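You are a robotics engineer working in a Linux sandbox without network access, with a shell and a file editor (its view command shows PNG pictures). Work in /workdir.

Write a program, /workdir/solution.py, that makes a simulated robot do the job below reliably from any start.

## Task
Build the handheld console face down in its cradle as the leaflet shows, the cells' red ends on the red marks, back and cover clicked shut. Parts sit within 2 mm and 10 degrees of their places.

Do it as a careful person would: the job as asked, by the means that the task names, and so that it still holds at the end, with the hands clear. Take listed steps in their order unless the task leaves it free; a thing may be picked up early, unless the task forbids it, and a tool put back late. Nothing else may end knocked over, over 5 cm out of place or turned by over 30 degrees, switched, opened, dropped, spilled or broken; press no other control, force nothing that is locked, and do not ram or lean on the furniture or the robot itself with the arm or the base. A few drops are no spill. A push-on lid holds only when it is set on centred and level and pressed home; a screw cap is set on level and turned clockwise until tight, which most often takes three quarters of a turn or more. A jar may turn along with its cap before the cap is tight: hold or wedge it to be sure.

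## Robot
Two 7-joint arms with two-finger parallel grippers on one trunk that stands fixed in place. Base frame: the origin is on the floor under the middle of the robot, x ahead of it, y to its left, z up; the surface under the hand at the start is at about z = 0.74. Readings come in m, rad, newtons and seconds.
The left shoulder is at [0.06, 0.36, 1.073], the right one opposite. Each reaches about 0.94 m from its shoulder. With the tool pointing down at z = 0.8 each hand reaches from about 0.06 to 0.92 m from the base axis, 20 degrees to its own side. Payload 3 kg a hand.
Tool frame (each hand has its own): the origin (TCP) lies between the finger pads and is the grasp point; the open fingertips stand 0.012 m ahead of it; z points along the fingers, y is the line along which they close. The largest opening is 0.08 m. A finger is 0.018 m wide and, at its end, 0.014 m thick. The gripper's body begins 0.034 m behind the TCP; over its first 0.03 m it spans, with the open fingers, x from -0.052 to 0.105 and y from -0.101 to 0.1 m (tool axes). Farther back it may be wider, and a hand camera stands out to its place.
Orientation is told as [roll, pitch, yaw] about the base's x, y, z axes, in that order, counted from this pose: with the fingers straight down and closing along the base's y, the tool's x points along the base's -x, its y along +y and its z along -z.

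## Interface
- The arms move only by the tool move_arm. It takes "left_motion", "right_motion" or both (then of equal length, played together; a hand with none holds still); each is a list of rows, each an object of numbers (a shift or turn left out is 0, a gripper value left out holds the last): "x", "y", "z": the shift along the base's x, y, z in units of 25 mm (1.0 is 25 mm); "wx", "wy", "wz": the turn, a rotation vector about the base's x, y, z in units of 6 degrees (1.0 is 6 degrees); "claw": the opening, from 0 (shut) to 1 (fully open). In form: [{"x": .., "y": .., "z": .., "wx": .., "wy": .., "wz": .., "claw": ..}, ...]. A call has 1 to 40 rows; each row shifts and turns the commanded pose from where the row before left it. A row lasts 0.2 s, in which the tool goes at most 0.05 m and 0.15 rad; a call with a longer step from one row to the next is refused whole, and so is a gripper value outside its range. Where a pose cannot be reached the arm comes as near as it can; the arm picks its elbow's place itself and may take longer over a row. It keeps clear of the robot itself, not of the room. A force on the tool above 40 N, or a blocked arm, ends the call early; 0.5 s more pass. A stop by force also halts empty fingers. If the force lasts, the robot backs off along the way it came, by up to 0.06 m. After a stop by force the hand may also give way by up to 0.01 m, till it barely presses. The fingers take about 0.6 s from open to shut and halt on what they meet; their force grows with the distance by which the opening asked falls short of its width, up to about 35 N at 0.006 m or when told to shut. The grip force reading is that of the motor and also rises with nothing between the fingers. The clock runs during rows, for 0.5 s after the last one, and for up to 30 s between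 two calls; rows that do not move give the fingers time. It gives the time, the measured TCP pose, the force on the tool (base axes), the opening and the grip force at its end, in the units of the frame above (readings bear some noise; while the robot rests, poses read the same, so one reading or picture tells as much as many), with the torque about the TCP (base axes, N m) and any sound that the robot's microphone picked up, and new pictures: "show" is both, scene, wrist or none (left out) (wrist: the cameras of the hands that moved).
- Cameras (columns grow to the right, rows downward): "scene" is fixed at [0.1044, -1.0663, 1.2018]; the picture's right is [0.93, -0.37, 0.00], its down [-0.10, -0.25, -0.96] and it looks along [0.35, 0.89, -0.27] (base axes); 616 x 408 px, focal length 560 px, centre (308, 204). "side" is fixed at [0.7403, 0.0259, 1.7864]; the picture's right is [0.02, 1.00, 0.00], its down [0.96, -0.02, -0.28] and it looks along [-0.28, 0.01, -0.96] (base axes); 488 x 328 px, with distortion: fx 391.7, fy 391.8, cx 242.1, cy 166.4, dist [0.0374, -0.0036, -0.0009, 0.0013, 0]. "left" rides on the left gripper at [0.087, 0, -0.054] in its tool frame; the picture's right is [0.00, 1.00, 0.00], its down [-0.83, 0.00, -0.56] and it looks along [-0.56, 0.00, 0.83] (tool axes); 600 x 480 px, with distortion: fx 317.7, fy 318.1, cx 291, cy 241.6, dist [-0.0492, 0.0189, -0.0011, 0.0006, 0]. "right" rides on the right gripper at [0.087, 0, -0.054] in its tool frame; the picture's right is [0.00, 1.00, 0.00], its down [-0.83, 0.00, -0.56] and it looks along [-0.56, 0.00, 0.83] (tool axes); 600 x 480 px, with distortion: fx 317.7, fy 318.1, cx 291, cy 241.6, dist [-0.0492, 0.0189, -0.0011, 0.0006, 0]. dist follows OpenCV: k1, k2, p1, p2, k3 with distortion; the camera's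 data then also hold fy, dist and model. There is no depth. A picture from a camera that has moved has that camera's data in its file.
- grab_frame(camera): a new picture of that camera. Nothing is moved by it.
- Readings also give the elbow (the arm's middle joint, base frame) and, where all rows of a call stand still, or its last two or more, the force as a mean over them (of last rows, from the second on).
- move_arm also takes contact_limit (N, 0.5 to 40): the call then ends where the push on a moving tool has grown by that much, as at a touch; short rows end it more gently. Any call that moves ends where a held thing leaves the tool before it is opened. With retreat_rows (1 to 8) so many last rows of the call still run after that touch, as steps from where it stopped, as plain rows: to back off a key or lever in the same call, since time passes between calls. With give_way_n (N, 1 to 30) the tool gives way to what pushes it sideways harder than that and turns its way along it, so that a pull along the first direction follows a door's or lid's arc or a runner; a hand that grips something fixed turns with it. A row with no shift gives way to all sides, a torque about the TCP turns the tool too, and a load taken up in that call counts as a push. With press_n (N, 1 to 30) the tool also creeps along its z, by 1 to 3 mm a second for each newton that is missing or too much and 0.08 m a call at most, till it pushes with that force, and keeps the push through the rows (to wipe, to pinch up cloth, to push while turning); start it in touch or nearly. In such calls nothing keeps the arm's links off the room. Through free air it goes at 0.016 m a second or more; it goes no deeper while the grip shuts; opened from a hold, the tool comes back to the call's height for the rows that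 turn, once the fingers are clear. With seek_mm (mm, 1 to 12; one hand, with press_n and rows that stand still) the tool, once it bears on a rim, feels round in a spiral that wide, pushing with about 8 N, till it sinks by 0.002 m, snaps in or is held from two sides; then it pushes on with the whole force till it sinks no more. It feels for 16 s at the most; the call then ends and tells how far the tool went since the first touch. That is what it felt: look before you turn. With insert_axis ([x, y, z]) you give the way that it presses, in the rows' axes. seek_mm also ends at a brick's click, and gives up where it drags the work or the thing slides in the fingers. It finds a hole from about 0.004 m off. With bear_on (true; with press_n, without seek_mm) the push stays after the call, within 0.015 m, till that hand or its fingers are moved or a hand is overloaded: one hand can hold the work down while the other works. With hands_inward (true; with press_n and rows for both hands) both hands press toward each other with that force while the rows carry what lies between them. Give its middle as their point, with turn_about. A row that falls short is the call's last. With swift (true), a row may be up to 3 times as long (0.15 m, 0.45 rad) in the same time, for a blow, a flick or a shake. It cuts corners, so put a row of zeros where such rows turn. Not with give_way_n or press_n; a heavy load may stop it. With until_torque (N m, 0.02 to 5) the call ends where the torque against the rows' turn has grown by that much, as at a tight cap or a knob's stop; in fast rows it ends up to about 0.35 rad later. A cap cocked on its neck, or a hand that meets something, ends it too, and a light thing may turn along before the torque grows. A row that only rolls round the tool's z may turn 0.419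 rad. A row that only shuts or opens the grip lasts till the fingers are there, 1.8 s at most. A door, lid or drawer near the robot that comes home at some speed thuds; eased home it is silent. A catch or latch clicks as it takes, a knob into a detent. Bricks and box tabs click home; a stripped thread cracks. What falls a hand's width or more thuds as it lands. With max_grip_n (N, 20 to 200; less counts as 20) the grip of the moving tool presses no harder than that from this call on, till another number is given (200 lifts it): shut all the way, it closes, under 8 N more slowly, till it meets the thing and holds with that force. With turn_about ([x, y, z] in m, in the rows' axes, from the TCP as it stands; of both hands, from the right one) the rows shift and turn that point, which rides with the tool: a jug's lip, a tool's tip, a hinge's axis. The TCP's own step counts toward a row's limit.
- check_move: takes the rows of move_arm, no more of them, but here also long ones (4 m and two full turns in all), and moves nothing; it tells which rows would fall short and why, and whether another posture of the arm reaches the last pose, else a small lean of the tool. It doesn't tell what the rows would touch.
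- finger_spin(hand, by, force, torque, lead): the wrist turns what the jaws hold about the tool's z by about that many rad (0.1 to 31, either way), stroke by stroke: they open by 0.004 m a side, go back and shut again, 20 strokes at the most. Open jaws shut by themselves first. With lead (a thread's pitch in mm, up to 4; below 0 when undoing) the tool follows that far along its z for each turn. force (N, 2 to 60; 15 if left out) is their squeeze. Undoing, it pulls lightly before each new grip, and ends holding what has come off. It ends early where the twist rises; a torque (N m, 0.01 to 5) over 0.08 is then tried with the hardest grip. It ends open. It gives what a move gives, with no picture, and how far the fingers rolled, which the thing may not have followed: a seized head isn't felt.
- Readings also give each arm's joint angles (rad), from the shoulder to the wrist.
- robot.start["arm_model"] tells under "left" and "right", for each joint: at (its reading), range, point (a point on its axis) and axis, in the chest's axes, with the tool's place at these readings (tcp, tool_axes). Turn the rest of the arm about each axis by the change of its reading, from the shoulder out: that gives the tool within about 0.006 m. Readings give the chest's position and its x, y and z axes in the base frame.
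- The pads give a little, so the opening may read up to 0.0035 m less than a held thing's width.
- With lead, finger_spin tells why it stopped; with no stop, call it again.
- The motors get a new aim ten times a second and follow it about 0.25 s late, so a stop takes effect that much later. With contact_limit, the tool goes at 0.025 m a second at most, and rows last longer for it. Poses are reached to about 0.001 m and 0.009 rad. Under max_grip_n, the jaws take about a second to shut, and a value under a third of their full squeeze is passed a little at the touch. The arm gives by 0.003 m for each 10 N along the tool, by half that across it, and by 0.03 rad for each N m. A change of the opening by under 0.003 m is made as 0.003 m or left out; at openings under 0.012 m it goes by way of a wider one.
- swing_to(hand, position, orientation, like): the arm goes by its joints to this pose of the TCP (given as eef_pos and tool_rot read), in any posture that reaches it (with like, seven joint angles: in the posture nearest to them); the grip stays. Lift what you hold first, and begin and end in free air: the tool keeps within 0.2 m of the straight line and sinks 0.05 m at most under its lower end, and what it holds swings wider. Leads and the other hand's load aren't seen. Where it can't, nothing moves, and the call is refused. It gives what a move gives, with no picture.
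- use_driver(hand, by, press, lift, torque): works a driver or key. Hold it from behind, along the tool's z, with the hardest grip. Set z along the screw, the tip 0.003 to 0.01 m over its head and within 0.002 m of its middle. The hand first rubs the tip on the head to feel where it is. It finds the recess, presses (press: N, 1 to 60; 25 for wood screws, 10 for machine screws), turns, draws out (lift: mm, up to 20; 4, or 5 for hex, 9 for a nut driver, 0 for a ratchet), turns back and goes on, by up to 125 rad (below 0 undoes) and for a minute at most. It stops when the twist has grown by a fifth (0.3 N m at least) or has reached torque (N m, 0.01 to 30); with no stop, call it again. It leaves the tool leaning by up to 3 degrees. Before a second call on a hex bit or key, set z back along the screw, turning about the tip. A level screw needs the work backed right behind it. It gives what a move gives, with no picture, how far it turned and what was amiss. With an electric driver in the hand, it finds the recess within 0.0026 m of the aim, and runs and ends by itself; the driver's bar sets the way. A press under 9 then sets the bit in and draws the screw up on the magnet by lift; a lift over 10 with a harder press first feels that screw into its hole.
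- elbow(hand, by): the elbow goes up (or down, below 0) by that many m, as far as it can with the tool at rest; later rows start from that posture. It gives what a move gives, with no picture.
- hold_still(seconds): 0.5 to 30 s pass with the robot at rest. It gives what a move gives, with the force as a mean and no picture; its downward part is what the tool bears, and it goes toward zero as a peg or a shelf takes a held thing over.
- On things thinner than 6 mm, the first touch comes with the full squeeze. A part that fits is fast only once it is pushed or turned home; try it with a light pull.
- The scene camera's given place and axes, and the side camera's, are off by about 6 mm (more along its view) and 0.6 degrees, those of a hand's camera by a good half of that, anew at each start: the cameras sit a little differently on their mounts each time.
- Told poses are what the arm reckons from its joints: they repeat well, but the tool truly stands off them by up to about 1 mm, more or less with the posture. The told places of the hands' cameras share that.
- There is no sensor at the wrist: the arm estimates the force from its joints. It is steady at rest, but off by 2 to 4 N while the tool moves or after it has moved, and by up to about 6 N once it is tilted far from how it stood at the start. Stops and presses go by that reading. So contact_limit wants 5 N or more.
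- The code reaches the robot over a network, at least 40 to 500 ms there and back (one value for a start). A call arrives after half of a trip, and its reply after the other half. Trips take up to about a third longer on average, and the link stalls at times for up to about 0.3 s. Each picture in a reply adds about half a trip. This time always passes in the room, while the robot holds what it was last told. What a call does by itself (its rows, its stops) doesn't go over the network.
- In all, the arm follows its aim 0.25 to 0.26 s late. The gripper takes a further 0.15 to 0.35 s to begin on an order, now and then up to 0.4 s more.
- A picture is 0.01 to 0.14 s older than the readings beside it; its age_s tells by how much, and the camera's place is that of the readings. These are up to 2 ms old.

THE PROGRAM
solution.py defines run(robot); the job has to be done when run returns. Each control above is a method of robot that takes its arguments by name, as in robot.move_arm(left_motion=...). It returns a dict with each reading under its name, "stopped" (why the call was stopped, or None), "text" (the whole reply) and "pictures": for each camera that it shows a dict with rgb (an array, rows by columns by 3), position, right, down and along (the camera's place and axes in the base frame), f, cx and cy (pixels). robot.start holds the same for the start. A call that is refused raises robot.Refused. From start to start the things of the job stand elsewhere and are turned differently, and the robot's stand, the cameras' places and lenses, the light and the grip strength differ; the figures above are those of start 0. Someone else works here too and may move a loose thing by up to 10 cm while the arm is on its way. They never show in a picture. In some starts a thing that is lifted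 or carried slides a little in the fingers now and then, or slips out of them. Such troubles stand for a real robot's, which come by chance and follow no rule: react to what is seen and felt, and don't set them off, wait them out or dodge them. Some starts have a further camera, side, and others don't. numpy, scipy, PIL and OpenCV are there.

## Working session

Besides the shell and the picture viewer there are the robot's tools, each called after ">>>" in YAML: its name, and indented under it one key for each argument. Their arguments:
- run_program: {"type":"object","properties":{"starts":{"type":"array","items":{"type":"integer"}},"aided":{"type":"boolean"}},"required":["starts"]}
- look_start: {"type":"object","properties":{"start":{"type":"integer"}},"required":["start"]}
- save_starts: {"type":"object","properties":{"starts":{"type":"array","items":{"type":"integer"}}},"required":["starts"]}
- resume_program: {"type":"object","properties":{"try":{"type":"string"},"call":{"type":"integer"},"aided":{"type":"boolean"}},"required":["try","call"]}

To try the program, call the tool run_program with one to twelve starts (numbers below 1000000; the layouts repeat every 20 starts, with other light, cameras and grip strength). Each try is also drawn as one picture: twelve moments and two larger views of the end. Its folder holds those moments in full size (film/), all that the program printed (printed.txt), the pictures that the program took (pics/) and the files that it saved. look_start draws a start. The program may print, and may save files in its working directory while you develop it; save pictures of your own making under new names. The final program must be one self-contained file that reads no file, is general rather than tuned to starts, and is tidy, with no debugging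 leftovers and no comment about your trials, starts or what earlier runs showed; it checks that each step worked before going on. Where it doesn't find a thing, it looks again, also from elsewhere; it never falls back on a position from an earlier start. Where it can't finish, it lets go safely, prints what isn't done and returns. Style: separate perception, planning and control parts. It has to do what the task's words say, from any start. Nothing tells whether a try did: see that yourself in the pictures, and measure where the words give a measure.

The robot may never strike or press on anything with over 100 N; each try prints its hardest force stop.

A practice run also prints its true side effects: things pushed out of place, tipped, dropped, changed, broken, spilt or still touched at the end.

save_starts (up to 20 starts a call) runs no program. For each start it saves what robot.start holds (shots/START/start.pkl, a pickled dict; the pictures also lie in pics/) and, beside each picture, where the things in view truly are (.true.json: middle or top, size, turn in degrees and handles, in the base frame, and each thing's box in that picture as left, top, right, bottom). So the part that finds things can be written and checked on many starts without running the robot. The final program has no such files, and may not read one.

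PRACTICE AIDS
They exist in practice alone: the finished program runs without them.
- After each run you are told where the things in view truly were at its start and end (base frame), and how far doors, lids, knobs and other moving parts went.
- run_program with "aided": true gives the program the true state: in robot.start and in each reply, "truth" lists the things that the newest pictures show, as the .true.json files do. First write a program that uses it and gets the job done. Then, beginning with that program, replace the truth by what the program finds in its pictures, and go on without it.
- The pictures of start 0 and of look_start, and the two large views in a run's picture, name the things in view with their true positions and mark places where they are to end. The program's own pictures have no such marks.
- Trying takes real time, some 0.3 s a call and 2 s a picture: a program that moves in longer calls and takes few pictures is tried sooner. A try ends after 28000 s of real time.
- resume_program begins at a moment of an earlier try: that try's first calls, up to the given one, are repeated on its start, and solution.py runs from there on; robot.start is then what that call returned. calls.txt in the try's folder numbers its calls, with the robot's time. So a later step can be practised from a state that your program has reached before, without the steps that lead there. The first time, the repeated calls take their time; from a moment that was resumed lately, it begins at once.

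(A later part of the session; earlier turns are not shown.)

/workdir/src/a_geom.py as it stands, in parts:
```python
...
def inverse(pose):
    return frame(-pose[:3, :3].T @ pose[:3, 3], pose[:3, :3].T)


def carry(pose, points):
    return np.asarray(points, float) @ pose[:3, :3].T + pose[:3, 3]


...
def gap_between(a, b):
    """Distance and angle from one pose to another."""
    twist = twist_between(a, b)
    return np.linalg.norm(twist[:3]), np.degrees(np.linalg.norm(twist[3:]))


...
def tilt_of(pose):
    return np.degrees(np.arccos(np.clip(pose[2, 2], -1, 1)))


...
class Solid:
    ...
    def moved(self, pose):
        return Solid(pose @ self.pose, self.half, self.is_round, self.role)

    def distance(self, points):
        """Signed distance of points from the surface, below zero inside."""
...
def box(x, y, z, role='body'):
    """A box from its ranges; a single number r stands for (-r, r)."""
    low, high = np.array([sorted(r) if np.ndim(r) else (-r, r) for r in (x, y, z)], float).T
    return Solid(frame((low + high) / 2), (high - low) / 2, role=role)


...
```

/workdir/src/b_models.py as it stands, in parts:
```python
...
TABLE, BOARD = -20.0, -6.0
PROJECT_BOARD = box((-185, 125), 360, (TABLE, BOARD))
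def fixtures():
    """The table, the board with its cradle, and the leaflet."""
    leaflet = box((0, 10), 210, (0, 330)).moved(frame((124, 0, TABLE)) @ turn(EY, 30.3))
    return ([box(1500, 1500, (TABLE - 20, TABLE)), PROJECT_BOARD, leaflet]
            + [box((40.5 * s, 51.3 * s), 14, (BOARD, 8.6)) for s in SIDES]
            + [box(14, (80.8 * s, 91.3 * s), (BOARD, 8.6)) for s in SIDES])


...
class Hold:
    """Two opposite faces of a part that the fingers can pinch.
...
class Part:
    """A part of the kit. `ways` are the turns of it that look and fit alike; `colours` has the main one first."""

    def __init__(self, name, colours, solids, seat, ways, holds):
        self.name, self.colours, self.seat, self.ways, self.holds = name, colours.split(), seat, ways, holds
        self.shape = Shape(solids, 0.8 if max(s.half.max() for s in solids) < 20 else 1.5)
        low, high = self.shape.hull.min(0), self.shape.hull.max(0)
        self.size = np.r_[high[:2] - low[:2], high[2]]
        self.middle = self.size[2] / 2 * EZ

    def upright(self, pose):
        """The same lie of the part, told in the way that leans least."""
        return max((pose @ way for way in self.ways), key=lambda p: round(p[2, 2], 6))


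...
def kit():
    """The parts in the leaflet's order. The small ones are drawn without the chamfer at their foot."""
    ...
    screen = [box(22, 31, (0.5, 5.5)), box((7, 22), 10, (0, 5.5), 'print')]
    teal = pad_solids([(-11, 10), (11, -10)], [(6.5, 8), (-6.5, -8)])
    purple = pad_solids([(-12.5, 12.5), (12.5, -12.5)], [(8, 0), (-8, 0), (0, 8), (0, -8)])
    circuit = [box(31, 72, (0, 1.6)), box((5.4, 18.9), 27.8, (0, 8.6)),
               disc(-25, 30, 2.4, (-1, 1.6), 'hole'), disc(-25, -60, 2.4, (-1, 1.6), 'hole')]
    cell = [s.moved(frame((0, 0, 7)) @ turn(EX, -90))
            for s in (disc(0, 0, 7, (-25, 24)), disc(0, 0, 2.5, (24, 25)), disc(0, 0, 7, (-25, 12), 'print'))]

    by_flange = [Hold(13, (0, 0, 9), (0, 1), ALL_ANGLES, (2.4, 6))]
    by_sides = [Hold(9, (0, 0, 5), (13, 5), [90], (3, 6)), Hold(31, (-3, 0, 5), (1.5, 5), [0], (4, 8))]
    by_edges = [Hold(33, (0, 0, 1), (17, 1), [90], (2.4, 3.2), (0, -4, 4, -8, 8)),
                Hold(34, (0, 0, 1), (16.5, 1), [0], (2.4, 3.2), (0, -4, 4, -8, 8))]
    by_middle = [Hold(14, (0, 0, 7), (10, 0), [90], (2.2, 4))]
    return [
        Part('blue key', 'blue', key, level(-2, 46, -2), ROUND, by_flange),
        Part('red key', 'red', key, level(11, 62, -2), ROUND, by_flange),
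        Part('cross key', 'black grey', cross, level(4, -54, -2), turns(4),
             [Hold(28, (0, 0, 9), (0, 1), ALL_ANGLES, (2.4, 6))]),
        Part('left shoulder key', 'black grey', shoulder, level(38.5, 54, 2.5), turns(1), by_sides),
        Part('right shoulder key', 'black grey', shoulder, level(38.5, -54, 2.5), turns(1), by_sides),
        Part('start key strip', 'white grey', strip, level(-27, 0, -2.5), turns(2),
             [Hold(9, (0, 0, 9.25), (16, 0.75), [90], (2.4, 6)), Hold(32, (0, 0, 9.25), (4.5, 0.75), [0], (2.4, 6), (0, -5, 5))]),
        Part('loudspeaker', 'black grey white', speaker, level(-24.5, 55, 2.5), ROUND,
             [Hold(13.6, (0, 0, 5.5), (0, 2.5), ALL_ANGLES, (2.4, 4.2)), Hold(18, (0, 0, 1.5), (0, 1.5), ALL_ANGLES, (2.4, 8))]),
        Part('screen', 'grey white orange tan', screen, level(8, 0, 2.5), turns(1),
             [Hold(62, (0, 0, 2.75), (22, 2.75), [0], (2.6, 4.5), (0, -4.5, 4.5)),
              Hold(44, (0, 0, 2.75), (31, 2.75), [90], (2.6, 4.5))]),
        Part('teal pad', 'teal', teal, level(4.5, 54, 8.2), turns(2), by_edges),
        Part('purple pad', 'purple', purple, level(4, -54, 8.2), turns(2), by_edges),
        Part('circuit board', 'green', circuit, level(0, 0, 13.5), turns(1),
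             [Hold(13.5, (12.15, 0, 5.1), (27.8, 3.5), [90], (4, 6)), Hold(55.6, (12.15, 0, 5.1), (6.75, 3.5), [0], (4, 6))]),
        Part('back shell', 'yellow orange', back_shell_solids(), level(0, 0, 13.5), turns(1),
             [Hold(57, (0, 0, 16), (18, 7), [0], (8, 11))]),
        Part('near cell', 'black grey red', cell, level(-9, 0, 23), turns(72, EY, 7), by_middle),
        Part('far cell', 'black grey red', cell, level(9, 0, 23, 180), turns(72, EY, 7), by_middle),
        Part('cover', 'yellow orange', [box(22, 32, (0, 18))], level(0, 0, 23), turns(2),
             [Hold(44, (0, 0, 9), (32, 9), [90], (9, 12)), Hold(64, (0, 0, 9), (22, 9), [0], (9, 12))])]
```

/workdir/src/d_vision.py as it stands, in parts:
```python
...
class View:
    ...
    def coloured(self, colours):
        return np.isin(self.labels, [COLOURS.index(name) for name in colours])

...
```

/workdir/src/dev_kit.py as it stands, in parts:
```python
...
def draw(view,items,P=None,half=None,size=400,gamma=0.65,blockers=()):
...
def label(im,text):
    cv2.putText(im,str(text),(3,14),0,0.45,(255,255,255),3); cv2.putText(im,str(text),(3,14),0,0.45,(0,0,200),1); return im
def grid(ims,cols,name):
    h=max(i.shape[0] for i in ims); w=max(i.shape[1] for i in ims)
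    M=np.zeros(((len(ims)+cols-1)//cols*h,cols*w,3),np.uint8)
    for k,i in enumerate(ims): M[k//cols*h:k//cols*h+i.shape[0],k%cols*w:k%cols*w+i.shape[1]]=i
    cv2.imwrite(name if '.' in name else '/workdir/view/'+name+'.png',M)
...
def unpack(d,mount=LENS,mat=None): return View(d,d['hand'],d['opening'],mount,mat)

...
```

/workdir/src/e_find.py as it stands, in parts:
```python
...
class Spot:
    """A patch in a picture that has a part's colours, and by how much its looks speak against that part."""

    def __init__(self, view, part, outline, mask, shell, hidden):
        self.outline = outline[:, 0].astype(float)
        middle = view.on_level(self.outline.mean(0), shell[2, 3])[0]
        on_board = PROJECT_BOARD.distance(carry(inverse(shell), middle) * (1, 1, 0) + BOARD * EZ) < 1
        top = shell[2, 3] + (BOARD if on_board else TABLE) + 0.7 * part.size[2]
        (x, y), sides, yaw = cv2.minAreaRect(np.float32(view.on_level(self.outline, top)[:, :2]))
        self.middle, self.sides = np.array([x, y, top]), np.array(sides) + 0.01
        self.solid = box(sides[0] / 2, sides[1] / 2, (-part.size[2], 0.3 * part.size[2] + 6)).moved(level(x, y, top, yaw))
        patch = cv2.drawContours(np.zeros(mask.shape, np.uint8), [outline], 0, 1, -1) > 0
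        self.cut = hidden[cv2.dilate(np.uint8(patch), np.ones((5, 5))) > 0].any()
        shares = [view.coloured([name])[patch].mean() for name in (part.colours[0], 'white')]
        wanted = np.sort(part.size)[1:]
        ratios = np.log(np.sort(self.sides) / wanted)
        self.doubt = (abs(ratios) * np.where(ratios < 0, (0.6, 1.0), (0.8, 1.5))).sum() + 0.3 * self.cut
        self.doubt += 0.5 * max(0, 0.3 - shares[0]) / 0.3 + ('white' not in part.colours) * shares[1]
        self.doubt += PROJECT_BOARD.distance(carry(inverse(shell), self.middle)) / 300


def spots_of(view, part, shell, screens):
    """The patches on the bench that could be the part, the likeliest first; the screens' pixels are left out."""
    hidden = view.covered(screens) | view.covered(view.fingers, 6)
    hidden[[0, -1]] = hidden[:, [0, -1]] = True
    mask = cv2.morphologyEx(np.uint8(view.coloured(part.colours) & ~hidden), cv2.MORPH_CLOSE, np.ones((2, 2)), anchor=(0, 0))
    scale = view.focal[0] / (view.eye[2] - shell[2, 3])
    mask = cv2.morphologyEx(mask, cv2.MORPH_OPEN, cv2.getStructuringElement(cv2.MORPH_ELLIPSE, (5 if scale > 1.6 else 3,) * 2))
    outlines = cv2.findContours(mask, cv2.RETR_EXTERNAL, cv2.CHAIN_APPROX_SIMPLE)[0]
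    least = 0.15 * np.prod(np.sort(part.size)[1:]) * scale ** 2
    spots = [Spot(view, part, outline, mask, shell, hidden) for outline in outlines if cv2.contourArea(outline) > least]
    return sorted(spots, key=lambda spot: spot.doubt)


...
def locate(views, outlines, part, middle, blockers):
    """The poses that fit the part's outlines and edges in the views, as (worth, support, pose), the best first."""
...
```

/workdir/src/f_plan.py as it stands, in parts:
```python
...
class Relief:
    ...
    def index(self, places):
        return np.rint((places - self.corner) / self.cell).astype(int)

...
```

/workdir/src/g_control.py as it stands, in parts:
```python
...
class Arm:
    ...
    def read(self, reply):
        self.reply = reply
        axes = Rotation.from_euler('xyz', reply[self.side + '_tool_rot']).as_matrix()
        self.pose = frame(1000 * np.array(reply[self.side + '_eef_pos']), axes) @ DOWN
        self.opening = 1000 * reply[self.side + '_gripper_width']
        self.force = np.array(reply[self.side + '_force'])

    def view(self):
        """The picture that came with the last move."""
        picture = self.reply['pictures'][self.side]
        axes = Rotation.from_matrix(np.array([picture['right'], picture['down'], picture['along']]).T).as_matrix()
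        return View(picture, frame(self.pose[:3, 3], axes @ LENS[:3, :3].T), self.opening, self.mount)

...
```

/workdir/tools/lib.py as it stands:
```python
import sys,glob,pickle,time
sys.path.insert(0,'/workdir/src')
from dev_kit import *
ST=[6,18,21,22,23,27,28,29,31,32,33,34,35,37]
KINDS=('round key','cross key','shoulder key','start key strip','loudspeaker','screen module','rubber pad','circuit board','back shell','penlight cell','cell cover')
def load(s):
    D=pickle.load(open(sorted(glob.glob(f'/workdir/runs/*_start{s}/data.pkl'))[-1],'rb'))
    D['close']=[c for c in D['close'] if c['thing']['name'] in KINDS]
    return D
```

View /workdir/view/a.png

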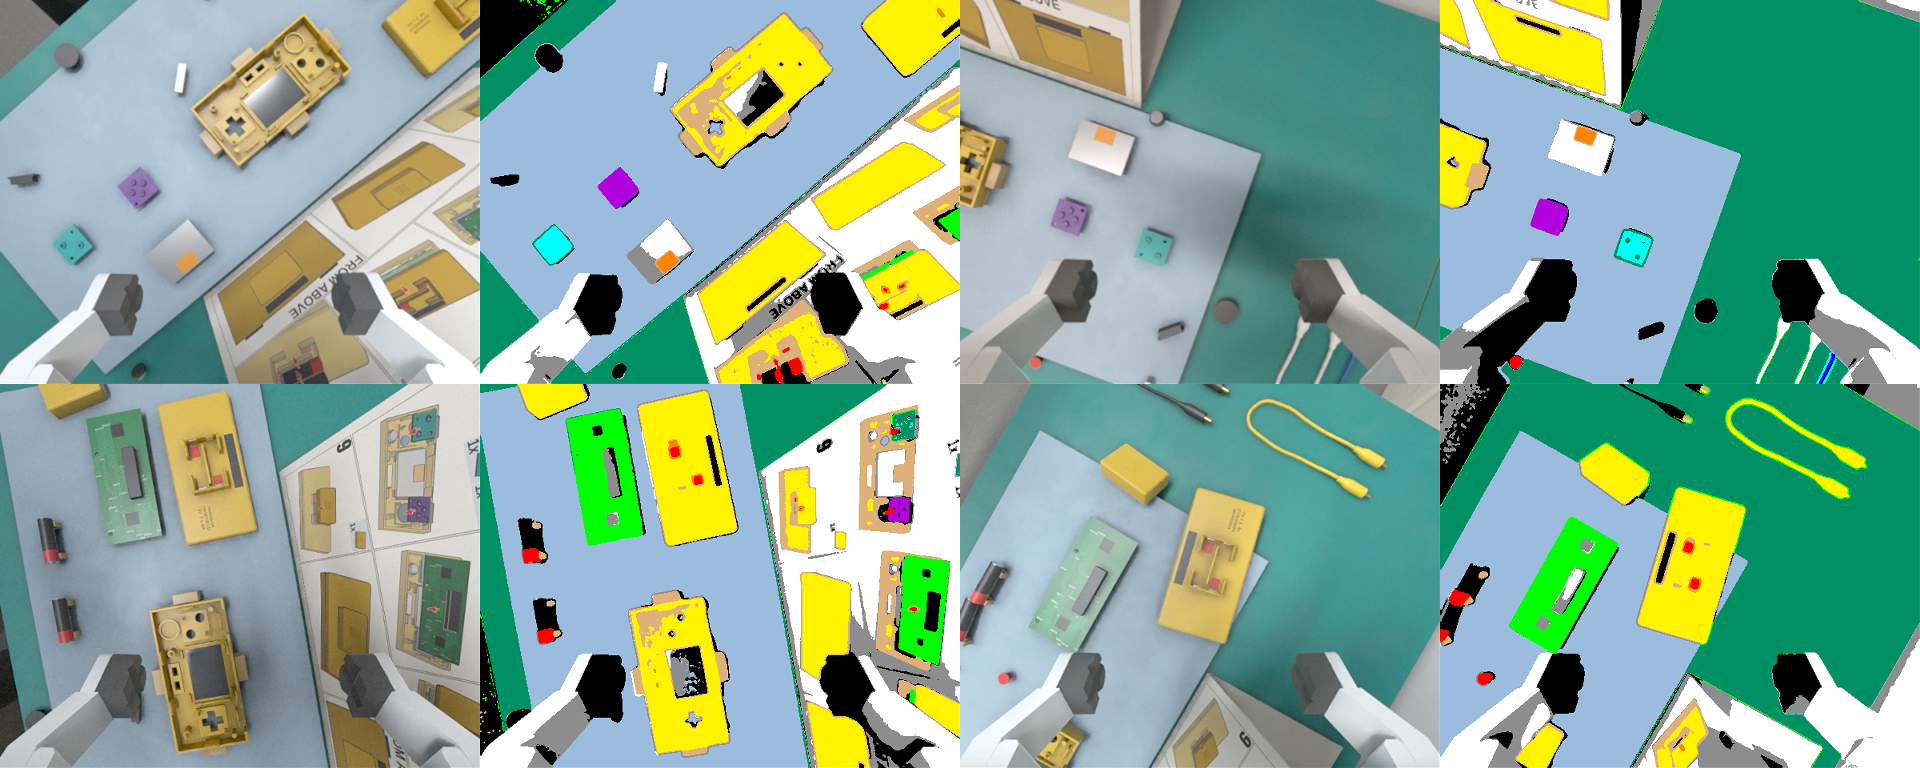

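```bash
cd /workdir/tools && cat >> lib.py <<'E'
KIND={'blue key':'round key','red key':'round key','cross key':'cross key','left shoulder key':'shoulder key','start key strip':'start key strip','loudspeaker':'loudspeaker','screen':'screen module','teal pad':'rubber pad','purple pad':'rubber pad','circuit board':'circuit board','back shell':'back shell','near cell':'penlight cell','cover':'cell cover'}
KIT={p.name:p for p in kit()}
def cal(): return pickle.load(open('/workdir/data/cal.pkl','rb'))
def screens(S): return [box(52,92,(BOARD,17)).moved(S),fixtures()[2].moved(S)]
E
cat > t2.py <<'E'
from lib import *
C=cal()
for s in ST:
    D=load(s); V=[(unpack(d,*C[s,d['side']][1:]),C[s,d['side']][0],d['truth']) for d in D['survey']]; t0=time.time(); out=''
    for name,kind in KIND.items():
        good=[];bad=[]
        for v,S,T in V:
            for sp in spots_of(v,KIT[name],S,screens(S)):
                near=min([(np.linalg.norm(1000*np.array(t['centre'][:2])-sp.middle[:2]),t['name']) for t in T if 'centre' in t and t['name']!='handheld project board']+[(999,'')])
                (good if near[1]==kind and near[0]<12 else bad).append((sp.doubt,near,sp))
        g=min([x[0] for x in good]+[9]); b=min(bad+[(9,(0,''),None)],key=lambda x:x[0])
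        if g>0.45 or b[0]<g+0.15: out+=f' [{name} {g:.2f} n{len(good)} vs {b[0]:.2f} {b[1][1] if b[1][0]<40 else (b[2].middle-S[:3,3])[:2].round() if b[2] else ""}]'
    print(s,'%.1fs'%(time.time()-t0),out)
E
OMP_NUM_THREADS=1 python t2.py
```

```text
6 0.9s  [near cell 0.55 n9 vs 0.21 circuit board]
18 0.8s  [cross key 0.49 n2 vs 0.49 penlight cell] [near cell 0.49 n8 vs 0.20 circuit board]
21 0.9s  [near cell 0.49 n7 vs 0.23 circuit board]
22 0.8s  [near cell 0.53 n9 vs 0.22 circuit board]
23 0.8s  [left shoulder key 0.19 n6 vs 0.32 start key strip] [screen 0.44 n4 vs 0.57 [-333. -131.]] [near cell 0.52 n9 vs 0.21 circuit board]
27 0.8s  [red key 0.32 n3 vs 0.36 back shell] [near cell 0.51 n8 vs 0.21 circuit board]
28 0.9s  [red key 0.24 n5 vs 0.35 back shell] [cross key 0.38 n5 vs 0.50 penlight cell] [near cell 0.68 n1 vs 0.21 circuit board]
29 0.9s  [loudspeaker 0.31 n2 vs 0.34 shoulder key] [near cell 0.53 n9 vs 0.20 circuit board]
31 0.9s  [near cell 0.55 n8 vs 0.23 circuit board]
32 0.9s  [red key 0.24 n3 vs 0.34 back shell] [near cell 0.54 n7 vs 0.21 circuit board]
33 0.9s  [cross key 0.56 n2 vs 0.49 shoulder key] [near cell 0.50 n7 vs 0.21 circuit board]
34 0.9s  [near cell 0.53 n9 vs 0.20 circuit board]
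35 1.0s  [near cell 0.53 n7 vs 0.21 circuit board]
37 1.0s  [blue key 0.48 n3 vs 2.60 [ -45. -545.]] [near cell 0.53 n8 vs 0.21 circuit board]
```

```bash
cd /workdir/tools && cat > t3.py <<'E'
from lib import *
C=cal(); R={}
for s in ST:
    D=load(s); V=[(unpack(d,*C[s,d['side']][1:]),C[s,d['side']][0],d['truth']) for d in D['survey']]
    for name,kind in KIND.items():
        for v,S,T in V:
            for sp in spots_of(v,KIT[name],S,screens(S)):
                near=min([(np.linalg.norm(1000*np.array(t['centre'][:2])-sp.middle[:2]),t['name']) for t in T if 'centre' in t and t['name']!='handheld project board']+[(999,'')])
                if near[1]==kind and near[0]<12 and not sp.cut: R.setdefault(name,[]).append(np.r_[np.sort(sp.sides),near[0],sp.doubt])
for n,r in R.items(): print(n,KIT[n].size,len(r),*np.percentile(r,[5,50,95],0).T.round(2))
E
OMP_NUM_THREADS=1 python t3.py
```

```text
blue key [12.92 12.92 10.  ] 45 [10.48 13.64 14.82] [10.85 14.95 18.46] [0.42 1.48 3.26] [0.11 0.37 0.6 ]
red key [12.92 12.92 10.  ] 44 [10.58 13.6  14.44] [11.96 14.69 17.35] [0.45 1.8  3.5 ] [0.14 0.28 0.56]
cross key [28. 28. 10.] 35 [15.64 26.25 27.32] [24.21 28.55 35.07] [0.55 1.31 4.32] [0.06 0.23 0.63]
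left shoulder key [ 9. 31. 10.] 80 [ 8.85 11.66 16.38] [25.16 30.24 33.88] [0.38 1.7  3.98] [0.08 0.25 0.49]
start key strip [ 9. 32. 10.] 40 [10.18 11.29 12.27] [28.84 34.05 35.14] [0.67 2.01 3.61] [0.12 0.22 0.35]
loudspeaker [18. 18.  8.] 30 [14.32 15.75 16.58] [15.27 18.24 20.75] [0.56 1.81 3.9 ] [0.11 0.27 0.49]
screen [44.  62.   5.5] 38 [46.47 47.26 47.74] [64.67 65.48 66.48] [2.25 4.53 8.2 ] [0.12 0.15 0.66]
teal pad [33. 34.  4.] 34 [32.3  32.92 34.21] [33.17 33.76 35.46] [0.71 2.32 4.71] [0.01 0.03 0.1 ]
purple pad [33. 34.  4.] 51 [34.65 35.58 36.04] [35.78 36.43 36.94] [1.93 3.3  4.89] [0.14 0.17 0.2 ]
circuit board [ 62.  144.    8.6] 30 [63.23 63.74 65.87] [146.42 147.02 147.56] [0.88 2.28 3.98] [0.06 0.07 0.11]
back shell [ 80. 160.  23.] 15 [77.42 78.9  79.73] [155.37 156.05 156.86] [0.98 1.98 4.93] [0.08 0.09 0.1 ]
near cell [13.73 50.   13.86] 84 [21.93 22.98 30.65] [52.26 53.63 61.03] [0.38 2.27 4.27] [0.51 0.68 0.84]
cover [44. 64. 18.] 24 [43.93 45.62 51.58] [65.   66.59 73.79] [0.56 1.62 6.36] [0.08 0.19 0.33]
```

```bash
cd /workdir && python - <<'E'
t=open('src/b_models.py').read()
t=t.replace('''    """A part of the kit. `ways` are the turns of it that look and fit alike; `colours` has the main one first."""

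    def __init__(self, name, colours, solids, seat, ways, holds):
        self.name, self.colours, self.seat, self.ways, self.holds = name, colours.split(), seat, ways, holds
''','''    """A part of the kit. `ways` are its turns that look and fit alike; `colours` tells the least share of each."""

    def __init__(self, name, colours, solids, seat, ways, holds):
        self.name, self.colours, self.seat, self.ways, self.holds = name, colours, seat, ways, holds
''')
for a,b in (("'blue', key","dict(blue=0.3), key"),("'red', key","dict(red=0.3), key"),("'black grey', cross","dark, cross"),("'black grey', shoulder","dark, shoulder"),
  ("'white grey', strip","dict(white=0.3, grey=0), strip"),("'black grey white', speaker","dict(black=0.1, grey=0, white=0), speaker"),("'grey white orange tan', screen","dict(orange=0.04, tan=0, grey=0, white=0), screen"),
  ("'teal', teal","dict(teal=0.3), teal"),("'purple', purple","dict(purple=0.3), purple"),("'green', circuit","dict(green=0.3), circuit"),("'yellow orange', ","yellow, "),("'black grey red', cell","banded, cell")):
    assert a in t,a; t=t.replace(a,b)
t=t.replace("    by_flange = [Hold(13","    dark, yellow, banded = dict(black=0.3, grey=0), dict(yellow=0.3, orange=0), dict(black=0.3, red=0.06, grey=0)\n    by_flange = [Hold(13")
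open('src/b_models.py','w').write(t)
t=open('src/e_find.py').read()
old=t[t.index("        patch = cv2.drawContours"):t.index("def spots_of")]
new='''        patch = cv2.drawContours(np.zeros(hidden.shape, np.uint8), [outline], 0, 1, -1) > 0
        ring = (cv2.dilate(np.uint8(patch), np.ones((9, 9))) > 0) & ~patch
        self.cut = hidden[ring].any()
        ratios = np.log(np.sort(self.sides) / np.sort(part.size)[1:])
        self.doubt = (abs(ratios) * np.where(ratios < 0, (0.6, 1.0), (0.5, 1.5))).sum() + 0.3 * self.cut
        self.doubt += sum(0.5 * max(0, 1 - view.coloured([name])[patch].mean() / least)
                          for name, least in part.colours.items() if least)
        self.doubt += ('white' not in part.colours) * view.coloured(['white'])[patch].mean()
        self.doubt += 2 * max(0, 0.7 - view.coloured(['mat', 'table', 'tan', 'black'])[ring].mean())
        self.doubt += PROJECT_BOARD.distance(carry(inverse(shell), self.middle)) / 300


'''
t=t.replace(old,new).replace("def __init__(self, view, part, outline, mask, shell, hidden)","def __init__(self, view, part, outline, shell, hidden)").replace("Spot(view, part, outline, mask, shell, hidden)","Spot(view, part, outline, shell, hidden)")
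open('src/e_find.py','w').write(t)
E
cd tools; OMP_NUM_THREADS=1 python t2.py; python - <<'E'
from lib import *
D=load(6); print(D['close'][0]['thing'])
E
```

```text
6 1.2s  [back shell 0.54 n3 vs 0.78 [101. 502.]]
18 1.0s  [cross key 0.49 n2 vs 0.49 penlight cell]
21 1.1s 
22 1.0s 
23 1.1s  [left shoulder key 0.17 n6 vs 0.31 start key strip]
27 1.1s 
28 1.2s  [cross key 0.38 n5 vs 0.50 penlight cell] [near cell 0.53 n1 vs 0.99 shoulder key]
29 1.2s  [loudspeaker 0.31 n2 vs 0.34 shoulder key] [back shell 0.61 n3 vs 0.79 [102. 503.]]
31 1.2s 
32 1.2s 
33 1.2s  [cross key 0.56 n2 vs 0.49 shoulder key]
34 1.3s  [loudspeaker 0.29 n2 vs 0.19 round key]
35 1.3s 
37 1.2s  [blue key 0.48 n3 vs 3.26 [-175. -539.]]
{'name': 'shoulder key', 'centre': [0.476, -0.289, 0.745], 'size': [0.031, 0.009, 0.01], 'yaw': -178.0, 'tilt': 180, 'foot_top_z': [0.74, 0.75]}
```

```bash
cd /workdir/tools && cat > t4.py <<'E'
from lib import *
from multiprocessing import Pool
C=cal(); only=sys.argv[1].split(',') if len(sys.argv)>1 else None
def one(s):
    D=load(s); out=[]
    for k,c in enumerate(D['close']):
        if only and not any(o in c['thing']['name'] for o in only): continue
        side=c['views'][0]['side']; S,m,mat=C[s,side]; V=[unpack(d,m,mat) for d in c['views']]
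        P=1000*np.array(c['thing']['centre'])
        T=[[t for t in d['truth'] if t['name']==c['thing']['name'] and np.linalg.norm(1000*np.array(t['centre'])-P)<3] for d in c['views']]
        if not all(T): continue
        best=None
        for name,kind in KIND.items():
            if kind!=c['thing']['name']: continue
            sp=[min(spots_of(v,KIT[name],S,screens(S))or[None],key=lambda p:p and np.linalg.norm(p.middle-P)) for v in V]
            if all(sp) and np.linalg.norm(sp[0].middle[:2]-P[:2])<15: best=name,sp
        if best is None: out.append((s,k,c['thing']['name'],None)); continue
        name,sp=best; t0=time.time()
        F=locate(V,[p.outline for p in sp],KIT[name],sp[0].middle,[PROJECT_BOARD.moved(S)])
        out.append((s,k,name,F,c['thing'],time.time()-t0,[p.doubt for p in sp],S[:3,3]-D['S'][:3,3]))
    return out
R=sum(Pool(2).map(one,ST),[]); pickle.dump(R,open('/workdir/data/loc.pkl','wb'))
for name in KIND:
    rows=[]
    for r in R:
        if r[2]!=name or r[3] is None: continue
        s,k,_,F,t,dt,do,off=r; part=KIT[name]; w,su,p=F[0]; e=carry(p,part.middle)-1000*np.array(t['centre'])-off
        rival=[f for f in F[1:] if min(gap_between(p@way,f[2])[1] for way in part.ways)>15]
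        gap=w-rival[0][0] if rival else 9
        rows.append(np.r_[e,su,w,dt])
        dtilt=tilt_of(p)-t.get('tilt',0)
        if np.linalg.norm(e)>2 or abs(dtilt)>4 or gap<0.15: print('  ',name,s,k,e.round(1),'tilt',round(tilt_of(p)),t.get('tilt',0),'sup %.2f w %.2f gap %.2f'%(su,w,gap),round(tilt_of(rival[0][2])) if rival else '')
    if rows: print(name,len(rows),*np.percentile(rows,[0,50,100],0).T.round(2))
print([r for r in R if r[3] is None])
E
OMP_NUM_THREADS=1 python t4.py
```

```text
   blue key 35 10 [ 0.  -0.2  0.5] tilt 5 0 sup 0.50 w 2.02 gap 2.31 155
blue key 14 [-0.51  0.02  0.55] [-0.49 -0.03  0.33] [-0.59  0.16  0.58] [0.47 0.53 0.59] [1.78 2.44 2.87] [0.34 0.37 0.4 ]
   red key 18 6 [-0.5  0.1  0.8] tilt 4 0 sup 0.57 w 2.71 gap 1.94 22
   red key 22 5 [-0.3 -0.1  0.2] tilt 7 0 sup 0.55 w 2.37 gap 1.25 12
   red key 23 5 [-0.  -0.3  0.2] tilt 4 0 sup 0.62 w 3.08 gap 2.62 153
   red key 29 5 [ 0.1 -0.2  0.2] tilt 5 0 sup 0.55 w 2.54 gap 2.27 24
   red key 35 11 [ 0.2 -0.2  0.2] tilt 5 0 sup 0.58 w 2.56 gap 1.97 21
red key 14 [-0.5   0.04  0.41] [-0.38  0.08  0.45] [-0.51  0.15  0.75] [0.55 0.58 0.62] [2.37 2.78 3.11] [0.34 0.36 0.41]
   cross key 6 5 [ 0.1 -0.  -0.3] tilt 4 0 sup 0.49 w 1.88 gap 0.13 4
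   cross key 18 4 [ 1.5 -0.1 -2.3] tilt 70 65 sup 0.17 w -1.41 gap 0.16 70
   cross key 21 0 [ 0.1  0.  -0.2] tilt 0 0 sup 0.54 w 2.44 gap 0.11 0
   cross key 22 0 [0.8 0.  0.6] tilt 4 0 sup 0.48 w 2.00 gap 0.26 4
   cross key 23 6 [-0.1  0.  -0.1] tilt 1 0 sup 0.50 w 2.28 gap 0.01 0
   cross key 29 6 [ 0.2 -0.2 -0.3] tilt 3 0 sup 0.49 w 1.99 gap 0.01 4
   cross key 32 7 [-0.1 -0.1  0.5] tilt 5 0 sup 0.43 w 1.50 gap 0.14 5
   cross key 34 8 [-0.2  0.5 -0.1] tilt 0 0 sup 0.54 w 2.60 gap 0.07 0
   cross key 35 1 [-0.2 -0.7  0.6] tilt 2 0 sup 0.54 w -0.39 gap 0.02 3
cross key 13 [-0.18  0.12  1.53] [-0.69 -0.11  0.48] [-2.3  -0.07  0.58] [0.17 0.5  0.61] [-4.3   2.    2.91] [0.44 0.48 0.5 ]
   left shoulder key 35 0 [-0.5  0.1 -0.1] tilt 95 90 sup 0.53 w 2.11 gap 0.46 87
left shoulder key 26 [-0.52  0.01  0.54] [-0.82  0.03  0.79] [-0.73  0.    1.  ] [0.35 0.47 0.58] [0.68 1.68 2.48] [0.33 0.38 0.44]
   start key strip 27 0 [-1.2  0.2  1.2] tilt 82 74 sup 0.35 w -1.48 gap 0.79 13
   start key strip 31 0 [ 0.2 -0.1 -1.7] tilt 63 74 sup 0.40 w -1.18 gap 0.70 86
start key strip 14 [-1.2   0.15  0.74] [-0.24 -0.06  0.35] [-1.66 -0.16  1.22] [0.35 0.57 0.63] [-1.48  2.54  3.19] [0.39 0.41 0.46]
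   loudspeaker 6 1 [ 1.3  0.3 -1.1] tilt 124 113 sup 0.51 w 2.08 gap 1.92 80
loudspeaker 13 [-0.5   0.05  1.28] [-0.24  0.06  0.4 ] [-1.24  0.29  0.67] [0.43 0.57 0.63] [1.28 4.02 4.79] [0.25 0.34 0.41]
   screen 6 4 [0.2 0.1 0.8] tilt 179 0 sup 0.54 w 1.67 gap 0.00 179
   screen 18 7 [-0.1 -0.2  1.1] tilt 180 0 sup 0.60 w 2.14 gap 0.00 180
   screen 21 4 [-0.1  0.   0.7] tilt 180 0 sup 0.59 w 1.95 gap 0.02 180
   screen 22 6 [-0.1  0.4  0.8] tilt 179 0 sup 0.59 w 2.09 gap 0.00 179
   screen 23 4 [-0.1  0.4  1.2] tilt 180 0 sup 0.63 w 2.18 gap 0.00 180
   screen 27 3 [-0.2 -0.4  1.5] tilt 179 0 sup 0.49 w 1.37 gap 0.00 179
   screen 28 4 [0.1 0.2 1.1] tilt 179 0 sup 0.53 w 1.66 gap 0.00 179
   screen 29 4 [-0.  -0.1  1.2] tilt 179 0 sup 0.48 w 1.24 gap 0.00 179
   screen 31 3 [0.3 0.1 2. ] tilt 179 0 sup 0.44 w 1.01 gap 0.00 179
   screen 32 4 [ 0.1 -0.   0.7] tilt 180 0 sup 0.62 w 2.17 gap 0.00 180
   screen 33 4 [-0.2 -0.3  0.8] tilt 180 0 sup 0.68 w 2.70 gap 0.00 180
   screen 34 4 [-0.  -0.5  1.1] tilt 180 0 sup 0.65 w 2.34 gap 0.00 180
   screen 35 3 [-0.2  0.1  1.1] tilt 180 0 sup 0.61 w 2.10 gap 0.00 180
   screen 37 4 [0.  0.1 1.6] tilt 178 0 sup 0.48 w 1.22 gap 0.00 178
screen 14 [-0.23 -0.05  0.27] [-0.53  0.05  0.44] [0.67 1.09 1.95] [0.44 0.59 0.68] [1.01 2.02 2.7 ] [0.21 0.23 0.25]
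   teal pad 22 3 [ 0.7 -0.1 -3.2] tilt 178 0 sup 0.44 w 0.74 gap 0.68 6
teal pad 11 [-0.11  0.06  0.66] [-0.23 -0.04  0.19] [-3.24 -0.15  0.1 ] [0.44 0.52 0.6 ] [0.74 2.78 3.55] [0.24 0.27 0.29]
purple pad 3 [-0.15  0.01  0.34] [-0.35  0.05  0.47] [-0.34 -0.23 -0.05] [0.51 0.52 0.53] [3.62 3.8  3.81] [0.29 0.29 0.3 ]
circuit board 3 [-0.46 -0.02  0.12] [-0.19 -0.06  0.04] [0.23 0.27 0.28] [0.57 0.58 0.63] [2.61 2.74 3.37] [0.26 0.26 0.29]
   back shell 6 10 [-0.4 -0.4 -0.5] tilt 1 0 sup 0.40 w 2.14 gap 0.09 180
   back shell 21 9 [ 0.3 -0.2  0. ] tilt 2 0 sup 0.44 w 2.78 gap 0.02 180
   back shell 29 9 [  0.1  -0.  -13. ] tilt 180 0 sup 0.68 w 2.53 gap 0.01 0
   back shell 37 10 [ -0.5  -0.2 -13.4] tilt 180 0 sup 0.66 w 2.29 gap 0.02 180
back shell 14 [-1.1  -0.22  0.55] [-0.71 -0.18  0.69] [-13.35  -0.33   0.13] [0.38 0.46 0.68] [1.89 2.78 3.32] [0.35 0.39 0.42]
   near cell 22 14 [ 0.3 -0.   0.1] tilt 1 11 sup 0.55 w 1.69 gap 0.54 2
   near cell 27 11 [ 0.3 -0.2 -0.4] tilt 0 6 sup 0.54 w 1.65 gap 0.41 1
   near cell 32 9 [ 0.5 -0.7  2.5] tilt 8 6 sup 0.32 w 0.08 gap 0.13 8
   near cell 34 11 [ 0.2 -0.4 -0.2] tilt 1 6 sup 0.43 w 0.98 gap 0.18 1
   near cell 35 9 [-0.2 -0.7  0.9] tilt 4 6 sup 0.28 w 0.05 gap 0.06 4
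near cell 11 [-0.34  0.2   0.55] [-0.83 -0.5  -0.01] [-0.35  0.07  2.47] [0.28 0.43 0.55] [0.05 0.77 1.69] [0.16 0.17 0.23]
   cover 6 9 [-0.  -0.3 -2.1] tilt 1 0 sup 0.58 w 1.87 gap 0.10 179
   cover 18 10 [ 1.1 -0.2 -1.6] tilt 20 20 sup 0.51 w 1.36 gap 0.10 160
   cover 21 8 [-0.4 -0.3 -2. ] tilt 1 0 sup 0.59 w 1.69 gap 0.11 179
   cover 22 11 [ 0.2 -0.3 -2.1] tilt 1 0 sup 0.58 w 1.38 gap 0.14 179
   cover 23 7 [ 0.7 -0.1 -2.4] tilt 25 24 sup 0.47 w 1.67 gap 0.09 155
   cover 27 10 [-0.3 -0.4 -2.4] tilt 1 0 sup 0.48 w 1.24 gap 0.13 179
   cover 28 9 [-0.4 -0.1 -2.6] tilt 32 26 sup 0.37 w -1.74 gap 0.32 150
   cover 29 8 [-0.2  0.1 -2.2] tilt 1 0 sup 0.52 w 1.29 gap 0.12 178
   cover 31 10 [ 0.8 -0.5 -1.7] tilt 20 19 sup 0.54 w 1.71 gap 0.08 160
   cover 32 10 [-0.2  0.2 -1.5] tilt 18 17 sup 0.47 w 1.34 gap 0.10 162
   cover 33 9 [-0.  -0.4 -2.9] tilt 2 0 sup 0.45 w 0.93 gap 0.10 178
   cover 34 10 [-0.4  0.6 -1.9] tilt 19 19 sup 0.46 w 1.63 gap 0.10 161
   cover 35 7 [-0.3 -0.3 -1.9] tilt 1 0 sup 0.57 w 1.74 gap 0.10 179
   cover 37 8 [-0.4 -0.3 -1.8] tilt 1 0 sup 0.58 w 1.92 gap 0.08 179
cover 14 [-0.41 -0.21  1.15] [-0.52 -0.26  0.63] [-2.92 -2.05 -1.54] [0.37 0.52 0.59] [-1.74  1.51  1.92] [0.15 0.22 0.4 ]
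[(28, 11, 'penlight cell', None)]
```

```bash
cd /workdir/tools && cat > t5.py <<'E'
from lib import *
C=cal(); R={(r[0],r[1]):r for r in pickle.load(open('/workdir/data/loc.pkl','rb'))}
ims=[]; size=int(sys.argv[1])
for a in sys.argv[2:]:
    s,k,*up=map(int,a.split(':')); c=load(s)['close'][k]; r=R[s,k]; side=c['views'][0]['side']; S,m,mat=C[s,side]; V=[unpack(d,m,mat) for d in c['views']]
    part=KIT[r[2]]; F=[f for f in r[3] if not up or tilt_of(f[2])<45] or r[3]; p=F[0][2]
    ims+=[label(draw(v,[(part.shape,p)],carry(p,part.middle),part.shape.radius*1.25,size),f'{a} {tilt_of(p):.0f}') for v in V]
grid(ims,1920//size//3*3,'a')
E
OMP_NUM_THREADS=1 python t5.py 320 33:4:1 27:0 31:0 18:4 35:9 22:3 
```

```text
(no output)
```

View /workdir/view/a.png

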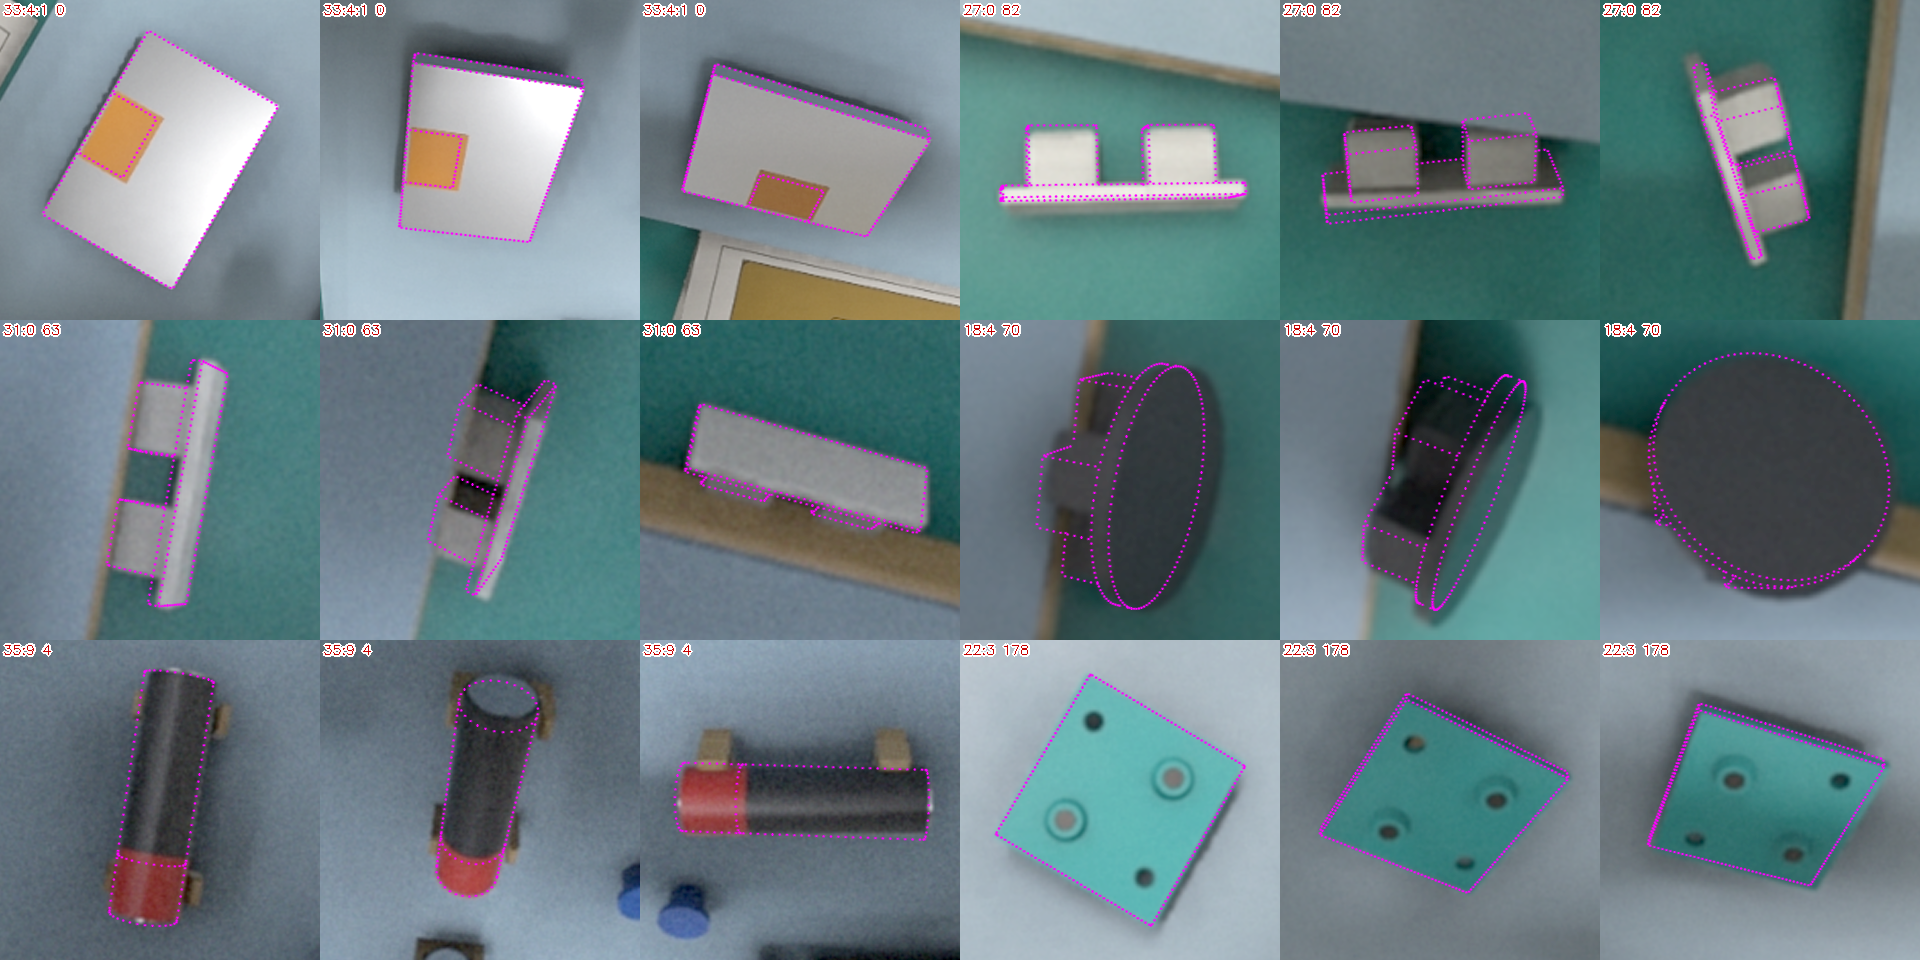

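```bash
cd /workdir/tools && OMP_NUM_THREADS=1 python t5.py 640 23:7 34:9:1; python - <<'E'
from lib import *
D=load(34); print([c['thing'] for c in D['close'] if c['thing']['name'] in('cell cover','back shell','screen module','penlight cell')])
D=load(6); print([c['thing'] for c in D['close'] if c['thing']['name'] in('cell cover','back shell','circuit board','rubber pad')])
E
```

```text
[{'name': 'screen module', 'centre': [0.657, -0.149, 0.764], 'size': [0.062, 0.044, 0.006], 'yaw': -90.0, 'tilt': 0, 'foot_top_z': [0.761, 0.767]}, {'name': 'back shell', 'centre': [0.636, 0.336, 0.765], 'size': [0.16, 0.08, 0.023], 'yaw': -97.0, 'tilt': 0, 'foot_top_z': [0.754, 0.777]}, {'name': 'cell cover', 'centre': [0.395, 0.288, 0.761], 'size': [0.064, 0.044, 0.018], 'yaw': 152.0, 'tilt': 19, 'foot_top_z': [0.74, 0.782]}, {'name': 'penlight cell', 'centre': [0.446, 0.216, 0.766], 'size': [0.05, 0.014, 0.014], 'yaw': -90.0, 'tilt': 6, 'foot_top_z': [0.758, 0.774]}]
[{'name': 'rubber pad', 'centre': [0.572, -0.189, 0.764], 'size': [0.034, 0.033, 0.004], 'yaw': -90.0, 'tilt': 0, 'foot_top_z': [0.762, 0.766]}, {'name': 'cell cover', 'centre': [0.485, 0.45, 0.763], 'size': [0.064, 0.044, 0.018], 'yaw': -138.0, 'tilt': 0, 'foot_top_z': [0.754, 0.772]}, {'name': 'back shell', 'centre': [0.647, 0.321, 0.765], 'size': [0.16, 0.08, 0.023], 'yaw': -90.0, 'tilt': 0, 'foot_top_z': [0.754, 0.777]}]
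```

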